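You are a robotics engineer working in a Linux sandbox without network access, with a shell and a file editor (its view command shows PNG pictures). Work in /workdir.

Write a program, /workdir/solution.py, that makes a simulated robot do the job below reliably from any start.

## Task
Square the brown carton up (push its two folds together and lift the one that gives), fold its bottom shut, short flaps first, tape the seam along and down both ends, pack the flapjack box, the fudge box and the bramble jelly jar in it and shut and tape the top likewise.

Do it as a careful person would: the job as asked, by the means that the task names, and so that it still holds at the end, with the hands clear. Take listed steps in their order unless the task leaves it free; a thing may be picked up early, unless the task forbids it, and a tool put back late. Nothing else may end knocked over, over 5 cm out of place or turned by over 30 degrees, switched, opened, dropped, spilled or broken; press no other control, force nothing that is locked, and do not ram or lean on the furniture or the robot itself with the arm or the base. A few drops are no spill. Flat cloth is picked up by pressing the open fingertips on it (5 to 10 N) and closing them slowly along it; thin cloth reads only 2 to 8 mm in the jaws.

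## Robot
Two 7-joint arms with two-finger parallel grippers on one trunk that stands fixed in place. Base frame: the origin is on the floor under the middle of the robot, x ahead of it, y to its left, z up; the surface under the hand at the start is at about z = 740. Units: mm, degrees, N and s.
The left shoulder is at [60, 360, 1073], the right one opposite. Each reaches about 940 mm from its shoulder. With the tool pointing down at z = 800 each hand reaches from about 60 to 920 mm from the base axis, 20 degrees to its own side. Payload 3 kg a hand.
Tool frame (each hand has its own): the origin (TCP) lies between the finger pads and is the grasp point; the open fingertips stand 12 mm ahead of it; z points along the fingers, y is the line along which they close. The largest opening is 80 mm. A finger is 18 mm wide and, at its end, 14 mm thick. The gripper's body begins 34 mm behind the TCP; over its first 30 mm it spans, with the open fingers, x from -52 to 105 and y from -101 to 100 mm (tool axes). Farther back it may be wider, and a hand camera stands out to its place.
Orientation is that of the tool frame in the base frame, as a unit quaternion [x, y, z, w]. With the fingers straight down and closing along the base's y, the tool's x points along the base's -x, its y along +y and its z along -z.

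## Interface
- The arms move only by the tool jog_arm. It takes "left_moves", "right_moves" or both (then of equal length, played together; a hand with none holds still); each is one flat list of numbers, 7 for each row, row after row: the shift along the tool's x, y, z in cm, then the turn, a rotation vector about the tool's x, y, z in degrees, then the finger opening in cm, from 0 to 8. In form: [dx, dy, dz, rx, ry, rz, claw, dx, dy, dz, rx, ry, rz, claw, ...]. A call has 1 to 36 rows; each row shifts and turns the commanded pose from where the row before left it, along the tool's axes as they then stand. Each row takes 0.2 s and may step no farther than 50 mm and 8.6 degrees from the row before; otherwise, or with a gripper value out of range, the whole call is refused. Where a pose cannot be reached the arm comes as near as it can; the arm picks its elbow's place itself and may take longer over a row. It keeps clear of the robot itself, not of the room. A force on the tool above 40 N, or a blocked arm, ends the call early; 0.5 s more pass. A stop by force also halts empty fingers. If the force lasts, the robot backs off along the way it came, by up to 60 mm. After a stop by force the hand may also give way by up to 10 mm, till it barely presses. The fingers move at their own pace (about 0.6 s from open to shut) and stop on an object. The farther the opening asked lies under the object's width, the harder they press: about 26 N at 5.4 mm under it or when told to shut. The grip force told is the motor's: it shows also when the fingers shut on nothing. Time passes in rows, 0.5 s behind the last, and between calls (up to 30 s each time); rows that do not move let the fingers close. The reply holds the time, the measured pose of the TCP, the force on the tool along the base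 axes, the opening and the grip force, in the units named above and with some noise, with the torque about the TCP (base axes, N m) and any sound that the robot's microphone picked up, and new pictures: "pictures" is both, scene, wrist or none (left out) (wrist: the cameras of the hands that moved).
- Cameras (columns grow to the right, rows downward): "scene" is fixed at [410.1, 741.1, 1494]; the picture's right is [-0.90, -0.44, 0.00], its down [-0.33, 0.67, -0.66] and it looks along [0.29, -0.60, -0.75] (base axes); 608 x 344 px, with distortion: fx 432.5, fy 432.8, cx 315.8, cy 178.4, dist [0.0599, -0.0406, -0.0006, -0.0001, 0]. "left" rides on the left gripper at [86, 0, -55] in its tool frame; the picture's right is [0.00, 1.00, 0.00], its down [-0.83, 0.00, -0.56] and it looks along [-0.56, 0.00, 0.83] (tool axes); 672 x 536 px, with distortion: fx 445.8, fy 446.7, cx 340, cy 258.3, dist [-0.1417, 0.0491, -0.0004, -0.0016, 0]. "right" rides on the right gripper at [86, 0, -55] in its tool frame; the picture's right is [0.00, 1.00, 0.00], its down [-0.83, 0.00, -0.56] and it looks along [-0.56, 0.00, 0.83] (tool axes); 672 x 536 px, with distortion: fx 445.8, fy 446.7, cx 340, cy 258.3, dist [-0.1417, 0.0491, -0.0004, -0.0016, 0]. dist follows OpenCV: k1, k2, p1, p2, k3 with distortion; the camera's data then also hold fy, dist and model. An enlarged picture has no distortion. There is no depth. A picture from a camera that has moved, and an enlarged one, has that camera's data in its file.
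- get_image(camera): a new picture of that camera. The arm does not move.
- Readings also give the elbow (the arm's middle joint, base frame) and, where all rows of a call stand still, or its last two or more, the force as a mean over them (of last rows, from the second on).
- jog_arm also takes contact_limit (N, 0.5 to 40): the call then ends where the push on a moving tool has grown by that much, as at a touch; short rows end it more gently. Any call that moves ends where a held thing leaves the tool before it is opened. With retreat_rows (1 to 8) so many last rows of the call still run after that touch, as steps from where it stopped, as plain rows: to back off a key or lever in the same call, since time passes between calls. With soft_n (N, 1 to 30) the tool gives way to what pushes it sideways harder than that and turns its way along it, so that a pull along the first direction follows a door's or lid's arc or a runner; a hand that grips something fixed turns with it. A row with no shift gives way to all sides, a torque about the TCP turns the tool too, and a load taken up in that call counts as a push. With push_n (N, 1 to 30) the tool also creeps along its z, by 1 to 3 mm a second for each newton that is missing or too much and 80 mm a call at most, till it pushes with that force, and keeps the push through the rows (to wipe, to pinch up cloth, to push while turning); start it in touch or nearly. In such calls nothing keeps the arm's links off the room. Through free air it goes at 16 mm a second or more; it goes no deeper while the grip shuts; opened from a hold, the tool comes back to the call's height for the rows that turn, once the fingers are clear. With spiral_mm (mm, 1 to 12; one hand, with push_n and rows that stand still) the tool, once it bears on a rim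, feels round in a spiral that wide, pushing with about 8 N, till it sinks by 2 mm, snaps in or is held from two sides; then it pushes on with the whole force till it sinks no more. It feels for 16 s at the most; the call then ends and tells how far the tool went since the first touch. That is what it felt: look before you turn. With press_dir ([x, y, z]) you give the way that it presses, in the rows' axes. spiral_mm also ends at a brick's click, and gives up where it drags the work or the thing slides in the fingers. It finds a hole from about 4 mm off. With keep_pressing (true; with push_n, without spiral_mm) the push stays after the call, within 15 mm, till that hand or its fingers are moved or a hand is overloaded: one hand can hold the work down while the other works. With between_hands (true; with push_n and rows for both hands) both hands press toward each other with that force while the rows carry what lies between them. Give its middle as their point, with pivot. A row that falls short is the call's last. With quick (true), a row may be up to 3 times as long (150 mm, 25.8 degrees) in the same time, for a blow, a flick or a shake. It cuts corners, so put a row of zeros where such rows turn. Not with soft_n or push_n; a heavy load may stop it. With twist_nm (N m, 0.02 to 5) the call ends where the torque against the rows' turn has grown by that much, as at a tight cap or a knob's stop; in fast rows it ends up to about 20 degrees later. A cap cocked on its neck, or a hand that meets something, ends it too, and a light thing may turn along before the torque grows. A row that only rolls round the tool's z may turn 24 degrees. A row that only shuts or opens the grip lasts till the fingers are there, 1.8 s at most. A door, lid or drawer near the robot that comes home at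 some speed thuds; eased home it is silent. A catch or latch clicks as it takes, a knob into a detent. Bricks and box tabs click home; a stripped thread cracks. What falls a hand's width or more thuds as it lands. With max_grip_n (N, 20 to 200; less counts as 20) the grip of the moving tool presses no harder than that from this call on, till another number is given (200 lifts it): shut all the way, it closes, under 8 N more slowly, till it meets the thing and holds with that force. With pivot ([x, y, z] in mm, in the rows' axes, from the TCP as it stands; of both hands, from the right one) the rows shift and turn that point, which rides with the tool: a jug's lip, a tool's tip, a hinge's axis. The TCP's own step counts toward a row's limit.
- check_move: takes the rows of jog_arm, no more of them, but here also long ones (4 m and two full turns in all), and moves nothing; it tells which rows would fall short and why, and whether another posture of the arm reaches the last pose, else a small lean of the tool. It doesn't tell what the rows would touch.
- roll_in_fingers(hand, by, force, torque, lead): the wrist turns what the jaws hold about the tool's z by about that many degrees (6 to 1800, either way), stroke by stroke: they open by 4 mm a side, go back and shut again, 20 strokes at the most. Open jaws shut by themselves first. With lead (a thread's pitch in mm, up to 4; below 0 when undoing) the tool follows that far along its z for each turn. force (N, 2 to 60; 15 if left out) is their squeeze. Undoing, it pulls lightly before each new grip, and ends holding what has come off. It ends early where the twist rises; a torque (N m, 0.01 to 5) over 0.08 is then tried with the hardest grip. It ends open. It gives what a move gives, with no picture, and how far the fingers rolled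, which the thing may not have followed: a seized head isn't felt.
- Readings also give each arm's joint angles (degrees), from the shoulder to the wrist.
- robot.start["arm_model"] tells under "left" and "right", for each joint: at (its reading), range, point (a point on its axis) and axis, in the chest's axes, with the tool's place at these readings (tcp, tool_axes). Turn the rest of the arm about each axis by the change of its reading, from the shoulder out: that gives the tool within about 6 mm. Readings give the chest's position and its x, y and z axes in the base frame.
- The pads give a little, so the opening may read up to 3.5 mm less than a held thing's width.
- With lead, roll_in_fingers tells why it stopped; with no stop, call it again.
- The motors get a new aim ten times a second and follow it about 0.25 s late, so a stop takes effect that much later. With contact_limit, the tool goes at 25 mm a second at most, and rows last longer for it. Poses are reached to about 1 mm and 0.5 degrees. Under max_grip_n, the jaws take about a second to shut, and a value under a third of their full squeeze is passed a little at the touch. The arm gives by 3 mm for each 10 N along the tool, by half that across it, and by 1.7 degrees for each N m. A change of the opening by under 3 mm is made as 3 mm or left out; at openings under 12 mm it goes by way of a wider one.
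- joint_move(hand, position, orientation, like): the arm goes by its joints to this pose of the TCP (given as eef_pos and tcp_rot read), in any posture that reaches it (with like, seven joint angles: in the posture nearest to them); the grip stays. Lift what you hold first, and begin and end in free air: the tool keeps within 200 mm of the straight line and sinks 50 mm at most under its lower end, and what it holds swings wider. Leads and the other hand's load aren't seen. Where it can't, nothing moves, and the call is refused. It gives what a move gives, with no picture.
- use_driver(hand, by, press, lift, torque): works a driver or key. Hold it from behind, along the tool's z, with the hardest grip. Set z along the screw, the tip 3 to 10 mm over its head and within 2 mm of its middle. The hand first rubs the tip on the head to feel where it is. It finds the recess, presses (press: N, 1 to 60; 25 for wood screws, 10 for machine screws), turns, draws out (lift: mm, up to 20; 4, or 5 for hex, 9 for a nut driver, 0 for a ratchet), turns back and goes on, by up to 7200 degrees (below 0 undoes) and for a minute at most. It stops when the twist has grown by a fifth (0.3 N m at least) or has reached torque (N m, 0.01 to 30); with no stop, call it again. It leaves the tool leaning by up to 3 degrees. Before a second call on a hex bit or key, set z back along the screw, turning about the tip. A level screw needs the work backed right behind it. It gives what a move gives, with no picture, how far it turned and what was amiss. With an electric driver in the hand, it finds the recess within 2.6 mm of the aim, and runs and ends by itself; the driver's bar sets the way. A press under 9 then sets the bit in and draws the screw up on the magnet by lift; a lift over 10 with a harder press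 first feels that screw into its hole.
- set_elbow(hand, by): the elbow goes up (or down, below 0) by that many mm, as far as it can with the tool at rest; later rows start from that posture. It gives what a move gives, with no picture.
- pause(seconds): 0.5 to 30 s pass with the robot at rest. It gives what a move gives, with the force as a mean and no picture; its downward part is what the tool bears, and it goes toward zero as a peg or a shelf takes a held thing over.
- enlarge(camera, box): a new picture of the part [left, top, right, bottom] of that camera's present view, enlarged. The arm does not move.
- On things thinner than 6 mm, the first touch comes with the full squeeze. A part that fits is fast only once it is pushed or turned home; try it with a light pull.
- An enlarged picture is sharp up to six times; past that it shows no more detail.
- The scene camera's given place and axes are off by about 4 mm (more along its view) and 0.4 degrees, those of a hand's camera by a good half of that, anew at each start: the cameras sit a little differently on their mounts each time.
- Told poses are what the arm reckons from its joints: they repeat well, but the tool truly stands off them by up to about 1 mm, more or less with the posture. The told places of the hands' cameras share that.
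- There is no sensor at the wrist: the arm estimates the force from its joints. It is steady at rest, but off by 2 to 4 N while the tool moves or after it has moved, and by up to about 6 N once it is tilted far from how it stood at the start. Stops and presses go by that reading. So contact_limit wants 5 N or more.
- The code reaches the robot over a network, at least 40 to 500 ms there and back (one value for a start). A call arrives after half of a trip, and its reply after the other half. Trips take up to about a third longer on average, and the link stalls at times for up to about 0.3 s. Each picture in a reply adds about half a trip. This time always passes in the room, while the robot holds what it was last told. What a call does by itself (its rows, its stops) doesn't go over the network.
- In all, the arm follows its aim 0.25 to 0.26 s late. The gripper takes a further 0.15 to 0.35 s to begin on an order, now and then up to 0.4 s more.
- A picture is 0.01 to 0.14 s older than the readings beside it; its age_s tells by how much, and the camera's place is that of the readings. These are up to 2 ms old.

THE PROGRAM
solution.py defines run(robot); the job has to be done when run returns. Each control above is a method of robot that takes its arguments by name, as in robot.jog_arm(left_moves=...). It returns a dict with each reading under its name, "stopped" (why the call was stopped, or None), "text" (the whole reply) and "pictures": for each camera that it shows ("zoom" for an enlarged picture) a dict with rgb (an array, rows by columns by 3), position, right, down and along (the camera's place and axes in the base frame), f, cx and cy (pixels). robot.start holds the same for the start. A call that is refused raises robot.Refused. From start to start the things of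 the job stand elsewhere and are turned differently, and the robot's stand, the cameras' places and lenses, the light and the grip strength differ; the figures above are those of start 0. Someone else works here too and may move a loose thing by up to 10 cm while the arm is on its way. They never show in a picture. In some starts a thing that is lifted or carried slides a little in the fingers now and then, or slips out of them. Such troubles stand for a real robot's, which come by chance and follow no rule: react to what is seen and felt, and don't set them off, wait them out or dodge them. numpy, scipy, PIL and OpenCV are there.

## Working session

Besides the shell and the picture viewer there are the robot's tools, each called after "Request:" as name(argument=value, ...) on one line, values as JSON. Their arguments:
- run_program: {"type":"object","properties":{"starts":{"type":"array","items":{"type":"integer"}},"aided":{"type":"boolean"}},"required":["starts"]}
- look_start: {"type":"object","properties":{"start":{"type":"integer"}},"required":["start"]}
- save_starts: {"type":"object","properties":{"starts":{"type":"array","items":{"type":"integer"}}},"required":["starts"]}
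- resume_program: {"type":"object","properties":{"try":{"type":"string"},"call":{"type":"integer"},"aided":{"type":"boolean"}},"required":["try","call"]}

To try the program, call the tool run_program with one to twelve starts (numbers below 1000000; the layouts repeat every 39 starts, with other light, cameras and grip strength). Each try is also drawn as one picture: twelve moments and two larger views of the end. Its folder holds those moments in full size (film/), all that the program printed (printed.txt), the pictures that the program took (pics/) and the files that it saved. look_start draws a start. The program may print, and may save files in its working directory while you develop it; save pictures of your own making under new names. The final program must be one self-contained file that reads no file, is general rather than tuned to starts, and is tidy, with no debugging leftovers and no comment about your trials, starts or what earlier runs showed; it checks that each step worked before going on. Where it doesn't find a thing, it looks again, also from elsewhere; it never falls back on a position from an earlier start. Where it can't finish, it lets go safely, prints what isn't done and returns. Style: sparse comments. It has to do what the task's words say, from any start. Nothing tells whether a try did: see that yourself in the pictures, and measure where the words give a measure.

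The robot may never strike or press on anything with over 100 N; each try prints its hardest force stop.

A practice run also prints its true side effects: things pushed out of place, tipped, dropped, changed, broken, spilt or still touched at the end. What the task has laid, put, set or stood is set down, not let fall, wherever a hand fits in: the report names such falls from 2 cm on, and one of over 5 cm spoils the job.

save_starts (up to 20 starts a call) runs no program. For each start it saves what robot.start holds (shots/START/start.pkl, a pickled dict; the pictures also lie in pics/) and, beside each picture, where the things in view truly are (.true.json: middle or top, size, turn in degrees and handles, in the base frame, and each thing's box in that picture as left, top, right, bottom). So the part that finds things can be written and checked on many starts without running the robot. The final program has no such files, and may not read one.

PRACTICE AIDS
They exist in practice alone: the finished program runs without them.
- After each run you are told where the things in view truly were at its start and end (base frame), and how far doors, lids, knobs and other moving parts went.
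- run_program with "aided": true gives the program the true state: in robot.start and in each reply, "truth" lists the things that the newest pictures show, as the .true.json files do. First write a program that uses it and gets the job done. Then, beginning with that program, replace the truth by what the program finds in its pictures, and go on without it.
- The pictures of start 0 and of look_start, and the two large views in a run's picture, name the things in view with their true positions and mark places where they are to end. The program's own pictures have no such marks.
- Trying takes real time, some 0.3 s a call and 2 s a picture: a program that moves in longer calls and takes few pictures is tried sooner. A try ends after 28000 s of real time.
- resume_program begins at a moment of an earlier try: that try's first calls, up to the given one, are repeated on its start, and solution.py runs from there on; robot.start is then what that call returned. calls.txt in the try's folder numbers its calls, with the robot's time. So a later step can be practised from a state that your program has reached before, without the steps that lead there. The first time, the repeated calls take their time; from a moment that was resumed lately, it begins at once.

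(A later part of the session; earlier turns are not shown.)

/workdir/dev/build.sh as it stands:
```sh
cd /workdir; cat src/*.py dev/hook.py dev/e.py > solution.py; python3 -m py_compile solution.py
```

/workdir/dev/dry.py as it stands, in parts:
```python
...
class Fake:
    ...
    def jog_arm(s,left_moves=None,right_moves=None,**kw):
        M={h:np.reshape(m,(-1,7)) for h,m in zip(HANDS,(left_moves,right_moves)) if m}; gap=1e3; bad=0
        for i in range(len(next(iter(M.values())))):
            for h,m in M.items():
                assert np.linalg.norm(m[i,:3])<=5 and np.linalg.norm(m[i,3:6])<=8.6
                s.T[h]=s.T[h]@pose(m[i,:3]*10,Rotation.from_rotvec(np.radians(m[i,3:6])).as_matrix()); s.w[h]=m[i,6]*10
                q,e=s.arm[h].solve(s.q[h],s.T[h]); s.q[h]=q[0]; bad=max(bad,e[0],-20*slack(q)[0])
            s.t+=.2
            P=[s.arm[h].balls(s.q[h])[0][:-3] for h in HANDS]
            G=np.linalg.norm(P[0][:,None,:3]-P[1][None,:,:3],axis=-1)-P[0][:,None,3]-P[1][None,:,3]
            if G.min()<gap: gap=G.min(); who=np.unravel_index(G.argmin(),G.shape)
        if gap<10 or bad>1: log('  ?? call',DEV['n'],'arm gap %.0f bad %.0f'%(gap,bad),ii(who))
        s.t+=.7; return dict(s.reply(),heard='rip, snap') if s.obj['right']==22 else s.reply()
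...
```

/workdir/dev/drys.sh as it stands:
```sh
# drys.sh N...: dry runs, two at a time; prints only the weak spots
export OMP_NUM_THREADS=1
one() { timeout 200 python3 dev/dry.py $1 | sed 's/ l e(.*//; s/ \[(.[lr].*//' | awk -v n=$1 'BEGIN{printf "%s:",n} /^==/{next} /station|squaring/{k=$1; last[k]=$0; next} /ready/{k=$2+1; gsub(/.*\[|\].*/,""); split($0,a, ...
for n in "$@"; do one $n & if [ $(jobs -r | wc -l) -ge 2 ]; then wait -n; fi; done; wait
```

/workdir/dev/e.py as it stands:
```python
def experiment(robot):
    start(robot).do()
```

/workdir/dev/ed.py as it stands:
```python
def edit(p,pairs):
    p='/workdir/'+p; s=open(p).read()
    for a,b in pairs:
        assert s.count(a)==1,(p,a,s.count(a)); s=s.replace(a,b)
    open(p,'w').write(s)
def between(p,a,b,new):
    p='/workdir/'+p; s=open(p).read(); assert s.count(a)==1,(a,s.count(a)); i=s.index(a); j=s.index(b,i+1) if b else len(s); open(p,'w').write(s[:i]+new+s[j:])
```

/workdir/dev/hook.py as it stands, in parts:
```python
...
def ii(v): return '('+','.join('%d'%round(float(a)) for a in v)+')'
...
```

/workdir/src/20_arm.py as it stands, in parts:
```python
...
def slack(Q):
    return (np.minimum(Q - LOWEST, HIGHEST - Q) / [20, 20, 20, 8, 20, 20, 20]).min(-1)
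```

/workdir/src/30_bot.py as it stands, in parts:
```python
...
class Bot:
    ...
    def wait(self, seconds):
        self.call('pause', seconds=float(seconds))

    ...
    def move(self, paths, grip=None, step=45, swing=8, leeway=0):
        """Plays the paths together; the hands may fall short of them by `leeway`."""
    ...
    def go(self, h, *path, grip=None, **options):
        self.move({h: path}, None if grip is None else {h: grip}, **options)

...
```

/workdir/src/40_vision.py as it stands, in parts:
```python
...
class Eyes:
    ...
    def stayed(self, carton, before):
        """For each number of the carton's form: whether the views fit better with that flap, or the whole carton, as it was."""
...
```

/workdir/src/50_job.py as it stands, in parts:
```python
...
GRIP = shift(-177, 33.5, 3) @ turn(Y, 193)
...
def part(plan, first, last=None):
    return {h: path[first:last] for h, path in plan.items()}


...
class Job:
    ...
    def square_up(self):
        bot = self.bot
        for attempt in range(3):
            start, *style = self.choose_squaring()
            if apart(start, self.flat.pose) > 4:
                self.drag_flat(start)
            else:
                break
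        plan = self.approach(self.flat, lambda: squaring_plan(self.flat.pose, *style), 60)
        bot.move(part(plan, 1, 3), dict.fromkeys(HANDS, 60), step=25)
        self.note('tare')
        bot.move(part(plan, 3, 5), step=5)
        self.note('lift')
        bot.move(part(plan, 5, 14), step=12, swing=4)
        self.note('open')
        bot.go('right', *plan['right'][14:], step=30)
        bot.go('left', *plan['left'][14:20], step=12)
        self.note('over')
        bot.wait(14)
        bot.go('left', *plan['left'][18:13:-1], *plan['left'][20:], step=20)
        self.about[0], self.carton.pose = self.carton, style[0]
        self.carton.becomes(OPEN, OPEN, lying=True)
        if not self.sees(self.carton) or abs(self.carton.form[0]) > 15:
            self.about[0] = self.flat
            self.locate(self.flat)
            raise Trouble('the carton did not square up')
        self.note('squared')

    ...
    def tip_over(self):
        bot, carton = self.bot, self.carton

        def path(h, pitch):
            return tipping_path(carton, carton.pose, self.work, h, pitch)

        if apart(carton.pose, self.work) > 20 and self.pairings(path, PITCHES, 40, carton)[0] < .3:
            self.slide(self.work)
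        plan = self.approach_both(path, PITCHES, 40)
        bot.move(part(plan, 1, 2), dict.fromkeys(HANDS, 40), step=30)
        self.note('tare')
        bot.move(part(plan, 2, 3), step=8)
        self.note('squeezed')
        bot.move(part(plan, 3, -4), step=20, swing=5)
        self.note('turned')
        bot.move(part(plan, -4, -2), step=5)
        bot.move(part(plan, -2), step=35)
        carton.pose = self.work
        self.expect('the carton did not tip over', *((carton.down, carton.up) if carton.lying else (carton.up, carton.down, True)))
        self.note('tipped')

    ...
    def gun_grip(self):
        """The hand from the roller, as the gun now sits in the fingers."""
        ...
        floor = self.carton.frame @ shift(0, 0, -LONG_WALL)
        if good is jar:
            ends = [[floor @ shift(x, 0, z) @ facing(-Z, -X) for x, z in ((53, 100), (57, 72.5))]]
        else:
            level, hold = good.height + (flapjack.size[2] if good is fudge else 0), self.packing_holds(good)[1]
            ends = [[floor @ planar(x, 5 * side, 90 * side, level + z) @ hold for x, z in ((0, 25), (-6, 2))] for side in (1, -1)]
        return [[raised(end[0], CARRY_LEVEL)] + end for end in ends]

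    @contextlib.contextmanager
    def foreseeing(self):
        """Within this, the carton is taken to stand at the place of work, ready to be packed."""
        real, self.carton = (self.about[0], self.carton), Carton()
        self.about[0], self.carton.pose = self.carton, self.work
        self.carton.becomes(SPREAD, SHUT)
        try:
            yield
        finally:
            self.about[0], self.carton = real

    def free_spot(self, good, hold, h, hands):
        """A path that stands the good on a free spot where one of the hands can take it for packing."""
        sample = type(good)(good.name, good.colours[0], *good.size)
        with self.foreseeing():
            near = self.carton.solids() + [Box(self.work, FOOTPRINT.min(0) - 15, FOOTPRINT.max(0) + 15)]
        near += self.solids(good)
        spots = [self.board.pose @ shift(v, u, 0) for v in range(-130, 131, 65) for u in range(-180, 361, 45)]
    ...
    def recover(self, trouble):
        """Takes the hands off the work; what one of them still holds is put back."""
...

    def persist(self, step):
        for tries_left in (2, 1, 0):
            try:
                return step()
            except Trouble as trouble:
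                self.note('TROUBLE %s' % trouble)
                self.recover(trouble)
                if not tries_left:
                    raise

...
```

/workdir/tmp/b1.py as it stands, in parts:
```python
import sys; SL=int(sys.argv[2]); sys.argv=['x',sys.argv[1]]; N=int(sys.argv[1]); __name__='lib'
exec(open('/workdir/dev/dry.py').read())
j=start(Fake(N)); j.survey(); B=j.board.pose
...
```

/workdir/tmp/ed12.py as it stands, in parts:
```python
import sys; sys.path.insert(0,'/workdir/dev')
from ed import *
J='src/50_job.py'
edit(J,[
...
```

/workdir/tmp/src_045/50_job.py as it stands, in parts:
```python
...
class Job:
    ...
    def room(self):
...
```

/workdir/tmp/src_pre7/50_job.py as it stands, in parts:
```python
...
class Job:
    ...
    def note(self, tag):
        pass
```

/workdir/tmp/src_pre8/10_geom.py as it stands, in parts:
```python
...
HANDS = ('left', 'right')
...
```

```bash
cd /workdir; awk '/== 3/,/== 4/' tmp/dry_start14/log.txt | cut -c1-200 | tail -22; W=300 bash dev/drys.sh 0 1 2 3 4 5 6 7 8 9 10 11 12 13 | sed 's/ slid 0.0//g; s/room [a-z ]* [0-9]* \[[^]]*\] False //g'
```

```text
    squaring -20 0 (-120,115,0) () 15 1.07 0.37
    squaring -20 -48 (-104,130,0) ('right',) 15 0.65 0.37
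    squaring -20 -48 (-120,115,0) ('right',) 15 0.65 0.37
    squaring -75 -48 (-104,130,0) ('right',) 15 1.00 0.37
    squaring -75 -48 (-120,115,0) ('right',) 15 1.00 0.37
    squaring -75 -18 (-104,130,0) () 15 3.06 0.37
    squaring -75 -18 (-120,115,0) () 15 3.06 0.37
    squaring -75 -33 (-104,130,0) () 15 1.21 0.37
    squaring -75 -33 (-120,115,0) () 15 1.21 0.37
    squaring -75 0 (-104,130,0) () 15 3.50 0.37
    squaring -75 0 (-120,115,0) () 15 3.50 0.37
    squaring -75 -48 (-104,130,0) ('right',) 15 1.00 0.37
    squaring -75 -48 (-120,115,0) ('right',) 15 1.00 0.37
    ready 0 [0.19] [('l', '(52,53,-6,70,6,43,-90)'), ('r', '(15,21,-52,144,23,79,-70)', '(86,82,-88,163,72,71,-118)')]
46 57s lift l e(0,0,0) F(0,0,0) r e(0,0,0) F(0,0,0) | br(0,100,2) ba(-1,-60,11) -135.0 0 lw=2
47 65s open l e(0,0,0) F(0,0,0) r e(0,0,0) F(0,0,0) | br(0,100,2) ba(-1,-60,11) -135.0 0 lw=2
49 72s over l e(0,0,0) F(0,0,0) r e(0,0,0) F(0,0,0) | br(0,100,2) ba(-1,-60,11) -135.0 0 lw=2
  ?? call 51 arm gap 54 bad 37 (12,9)
    ready 0 [1.0] [('l', '(42,17,-6,93,16,65,-69)')]
    ready 0 [0.9] [('r', '(138,67,-144,168,70,88,-78)', '(146,76,-146,163,41,79,-35)')]
56 98s squared l e(0,0,0) F(0,0,0) r e(0,0,0) F(0,0,0) | br(0,100,2) ba(-1,-60,11) -135.0 0 lw=2
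== 4 tip_over call 56 real 22 cpu 21
1: (282,20s) | station (-60,10,0) -18 0 0.48 squaring -1 -15 (-60,10,0) () 0 1.00 1.00
0: (284,25s) | station (-35,10,0) -18 1 0.48 squaring 1 -15 (-35,10,0) ('left',) 0 1.00 1.00
2: flapjack[ 0.26 ] short[ 0.28 ] pinned[ 0.27 ] (283,20s) | station (-82,10,0) -18 0 0.48 squaring 29 -40 (-82,10,0) ('right',) 0 1.00 1.00
3: room fudge box 81 ['left', 'right'] True hold[ 0.08 ] (300,25s) | station (-82,40,0) -24 13 0.48 squaring 10 5 (-82,40,0) () 0 1.00 1.00
4: (283,21s) | station (-35,10,0) -18 2 0.48 squaring 0 -15 (-35,10,0) () 0 1.00 1.00
5: short[ 0.25 ] (283,26s) | station (-35,10,0) -18 1 0.48 squaring 0 -18 (-35,10,0) ('left',) 0 0.83 0.83
6: short[ 0.24 ] short[ 0.22 ] (282,22s) | station (-82,10,0) -12 16 0.48 squaring -15 37 (-82,10,0) () 0 1.00 1.00
7: hold[ 0.2 ] (302,22s) | station (-35,10,0) -18 0 0.48 squaring -32 -42 (-35,10,0) () 0 0.67 0.67
8: short[ 0.25 ] (283,21s) | station (-104,10,0) -18 7 0.48 squaring 1 -18 (-104,10,0) ('left',) 0 0.75 0.75
10: pressed spread[ gap121/1 ] rest[ gap209/1 ] (294,22s) | station (-104,10,0) -18 5 0.48 squaring 0 -33 (-104,10,0) ('left',) 0 1.00 1.00
9: spread[ gap200/1 ] (283,33s) | station (-104,10,0) -12 22 0.48 squaring 0 -15 (-104,10,0) ('left',) 0 1.00 1.00
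11: astray 13 hold[ gap213/14 ] (283,31s) | station (-35,10,0) -24 3 0.48 squaring 0 -15 (-35,10,0) () 0 1.00 1.00
12: pressed squeezed[ 0.07 ] (296,30s) | station (-60,10,0) -12 14 0.42 squaring 24 -18 (-60,10,0) () 0 1.00 1.00
13: (284,19s) | station (-82,10,0) -18 0 0.48 squaring 0 -15 (-82,10,0) () 0 1.00 1.00
```

```bash
cd /workdir; python3 - <<'EOF'
import sys; sys.path.insert(0,'/workdir/dev')
from ed import *
edit('dev/dry.py',[("bad=max(bad,e[0],-20*slack(q)[0])","b=max(e[0],-20*slack(q)[0]); worst=(h,i,ii(q[0]),'%.0f'%e[0]) if b>bad else worst; bad=max(bad,b)"),("gap=1e3; bad=0","gap=1e3; bad=0; worst=()"),("bad),ii(who))","bad),ii(who),*worst)")])
EOF
(python3 dev/dry.py 14 | grep -B3 '??' | cut -c1-200) & (python3 dev/dry.py 11 | grep -B3 '??' | cut -c1-200); wait; grep -B6 " hold " tmp/dry_start3/log.txt | cut -c1-200 | grep -v heard; grep -B4 " squeezed " tmp/dry_start12/log.txt | cut -c1-200
```

```text
    ready 0 [0.69] [('r', '(35,12,-33,116,6,67,-6)')]
251 455s tape gun 22.0 0.0 l e(0,0,0) F(0,0,0) r e(0,0,0) F(0,0,0) | br(0,100,2) ba(0,-60,11) -90.0 0 lw=2
    ready 0 [0.48] [('r', '(14,35,-5,91,126,70,65)'), ('l',)]
  ?? call 253 arm gap 213 bad 14 (30,31) left 4 (-25,12,56,135,-47,18,47) 14
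46 57s lift l e(0,0,0) F(0,0,0) r e(0,0,0) F(0,0,0) | br(0,100,2) ba(-1,-60,11) -135.0 0 lw=2
47 65s open l e(0,0,0) F(0,0,0) r e(0,0,0) F(0,0,0) | br(0,100,2) ba(-1,-60,11) -135.0 0 lw=2
49 72s over l e(0,0,0) F(0,0,0) r e(0,0,0) F(0,0,0) | br(0,100,2) ba(-1,-60,11) -135.0 0 lw=2
  ?? call 51 arm gap 54 bad 37 (12,9) left 10 (46,84,0,-9,2,99,-108) 0
107 202s tape gun 22.0 0.0 l e(0,0,0) F(0,0,0) r e(0,0,0) F(0,0,0) | br(10,120,2) -90.0 0 lw=2
    ready 0 [0.48] [('r', '(19,45,-6,65,124,57,78)'), ('l', '(116,-26,-88,129,-50,35,36)')]
    slid 0.0
112 211s hold l e(0,0,0) F(0,0,0) r e(0,0,0) F(0,0,0) | br(10,120,2) -90.0 0 lw=2
--
267 471s tape gun 22.0 0.0 l e(0,0,0) F(0,0,0) r e(0,0,0) F(0,0,0) | br(10,120,2) -90.0 0 lw=2
    ready 0 [0.08] [('r', '(-146,-53,148,69,143,69,78)'), ('l', '(79,12,-50,134,26,14,-16)')]
    slid 0.0
272 479s hold l e(0,0,0) F(0,0,0) r e(0,0,0) F(0,0,0) | br(10,120,2) -90.0 0 lw=2
    ready 0 [1.0] [('r',)]
38 71s squared l e(0,0,0) F(0,0,0) r e(0,0,0) F(0,0,0) | br(18,61,2) ba(26,-99,11) -87.0 0 lw=2
== 4 tip_over call 38 real 15 cpu 14
    ready 0 [0.73] [('l',), ('r', '(-74,-48,85,153,136,111,-29)')]
44 80s squeezed l e(0,0,0) F(0,0,0) r e(0,0,0) F(0,0,0) | br(18,61,2) ba(26,-99,11) -87.0 0 lw=2
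--
    ready 0 [1.0] [('r',)]
132 253s taped l e(0,0,0) F(0,0,0) r e(0,0,0) F(0,0,0) | br(18,61,2) ba(26,-99,11) -87.0 0 lw=2
== 9 tip_over call 132 real 20 cpu 19
    ready 0 [0.07, 0.06] [('l',), ('r', '(-44,-59,71,165,143,93,15)')]
138 262s squeezed l e(0,0,0) F(0,0,0) r e(0,0,0) F(0,0,0) | br(18,61,2) ba(26,-99,11) -87.0 0 lw=2
--
    ready 0 [1.0] [('r', '(-31,-55,53,143,54,74,-60)')]
145 277s tipped l e(0,0,0) F(0,0,0) r e(0,0,0) F(0,0,0) | br(18,61,2) ba(26,-99,11) -87.0 0 lw=2
== 10 tip_over call 145 real 21 cpu 20
    ready 1 [0.38, 0.47] [('l', '(92,-60,-91,142,38,43,-5)'), ('r', '(-50,-41,73,161,140,88,-16)')]
151 286s squeezed l e(0,0,0) F(0,0,0) r e(0,0,0) F(0,0,0) | br(18,61,2) ba(26,-99,11) -87.0 0 lw=2
```

```bash
cd /workdir; cat > tmp/ed13.py <<'EOF'
import sys; sys.path.insert(0,'/workdir/dev')
from ed import *
J='src/50_job.py'
between(J,"        bot.move(part(plan, 1, 3), dict.fromkeys(HANDS, 60), step=25)\n        self.note('tare')","        self.about[0], self.carton.pose = self.carton, style[0]",'''        with self.trying():
            bot.move(part(plan, 1, 3), dict.fromkeys(HANDS, 60), step=25)
            self.note('tare')
            bot.move(part(plan, 3, 5), step=5)
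            self.note('lift')
            bot.move(part(plan, 5, 14), step=12, swing=4, leeway=8)
            self.note('open')
            bot.go('right', *plan['right'][14:], step=30, leeway=40)
            bot.go('left', *plan['left'][14:20], step=12, leeway=15)
            self.note('over')
            bot.wait(14)
            bot.go('left', *plan['left'][18:13:-1], *plan['left'][20:], step=20, leeway=40)
''')
between(J,"        bot.move(part(plan, 1, 2), dict.fromkeys(HANDS, 40), step=30)\n        self.note('tare')","        carton.pose = self.work\n",'''        with self.trying():
            bot.move(part(plan, 1, 2), dict.fromkeys(HANDS, 40), step=30)
            self.note('tare')
            bot.move(part(plan, 2, 3), step=8)
            self.note('squeezed')
            bot.move(part(plan, 3, -4), step=20, swing=5, leeway=5)
            self.note('turned')
            bot.move(part(plan, -4, -2), step=5, leeway=5)
            bot.move(part(plan, -2), step=35, leeway=40)
''')
edit(J,[("    def persist(self, step):",'''    @contextlib.contextmanager
    def trying(self):
        """For moves that must not be made twice: if one goes wrong they end, and the look that follows tells what came of them."""
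        try:
            yield
        except Trouble as trouble:
            self.note('TROUBLE (trying) %s' % trouble)
            self.recover(trouble)

    def persist(self, step):''')])
edit('dev/drys.sh',[("/off|WHY/{next}","/off|WHY|slid 0|room.*False/{next}")])
EOF
python3 tmp/ed13.py; sh dev/build.sh; time W=330 bash dev/drys.sh 15 16 17 18 19 20 24 25 26 27 28 29 30 32 33 34 35 36 37
```

```text
15: flapjack[ gap249/2 ] (282,25s) | station (-60,10,0) -18 0 0.48 squaring 1 -15 (-60,10,0) () 0 1.00 1.00
16: pressed short[ 0.29 ] (293,31s) | station (-104,40,0) -18 19 0.48 squaring -1 -33 (-104,40,0) ('left',) 0 1.00 1.00
17: astray 19 spread[ gap47/3 gap172/4 ] astray 24 hold[ 0.0 ] (286,29s) | station (-60,10,0) -24 6 0.48 squaring 1 -15 (-60,10,0) () 0 1.00 1.00
18: lift[ 0.26 ] short[ 0.28 ] (298,24s) | station (-60,10,0) -18 0 0.48 squaring 0 -18 (-60,10,0) ('left',) 0 0.59 0.59
19: short[ 0.21 ] short[ 0.28 ] (283,26s) | station (-35,10,0) -18 3 0.48 squaring 0 -15 (-35,10,0) () 0 1.00 1.00
20: astray 17 hold[ gap193/8 ] spread[ gap183/2 ] short[ 0.17 ] (282,33s) | station (-104,10,0) -18 7 0.48 squaring 0 -15 (-104,10,0) ('left',) 0 0.91 0.91
24: (284,26s) | station (-82,10,0) -18 5 0.48 squaring 7 -19 (-82,10,0) () 0 1.00 1.00
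25: pressed short[ 0.22 ] hold[ 0.13 ] (294,30s) | station (-60,10,0) -12 14 0.48 squaring 0 -33 (-60,10,0) ('left',) 0 1.00 1.00
26: short[ 0.25 ] (283,32s) | station (-60,10,0) -18 1 0.48 squaring 1 -15 (-60,10,0) ('left',) 0 1.00 1.00
27: room fudge box 163 ['left', 'right'] True (299,44s) | station (-82,40,0) -24 10 0.48 squaring 1 -15 (-82,40,0) () 0 1.00 1.00
28: pressed hold[ 0.21 ] squeezed[ 0.12 ] (293,41s) | station (-60,10,0) -12 14 0.21 squaring -1 -33 (-60,10,0) ('left',) 0 1.00 1.00
29: pressed pinned[ 0.21 ] (293,35s) | station (-35,10,0) -18 3 0.48 squaring 0 -33 (-35,10,0) ('left',) 0 1.00 1.00
30: (283,28s) | station (-35,10,0) -18 2 0.48 squaring 0 -15 (-35,10,0) () 0 1.00 1.00
32: pressed short[ 0.27 ] (293,29s) | station (-104,10,0) -18 5 0.48 squaring 1 -33 (-104,10,0) ('left',) 0 1.00 1.00
34: short[ 0.25 ] flapjack[ gap241/2 ] (282,24s) | station (-82,10,0) -18 9 0.48 squaring 6 -38 (-82,10,0) () 0 0.55 0.55
33: pressed spread[ gap125/1 ] (292,51s) | station (-60,40,0) -12 18 0.45 squaring -1 -33 (-60,40,0) ('left',) 0 1.00 1.00
35: short[ 0.29 ] (283,27s) | station (-82,10,0) -18 1 0.48 squaring 0 -15 (-82,10,0) ('left',) 0 0.85 0.85
36: short[ 0.26 ] (282,25s) | station (-82,10,0) -18 11 0.48 squaring 0 -15 (-82,10,0) () 0 1.00 1.00
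37: (284,20s) | station (-104,10,0) -18 6 0.48 squaring 0 -15 (-104,10,0) () 0 1.00 1.00
real	5m1.639s
user	9m37.960s
sys	0m4.015s
```

```bash
cd /workdir
rm -rf tmp/src_052; cp -r src tmp/src_052; sh dev/build.sh
```

```text
(no output)
```

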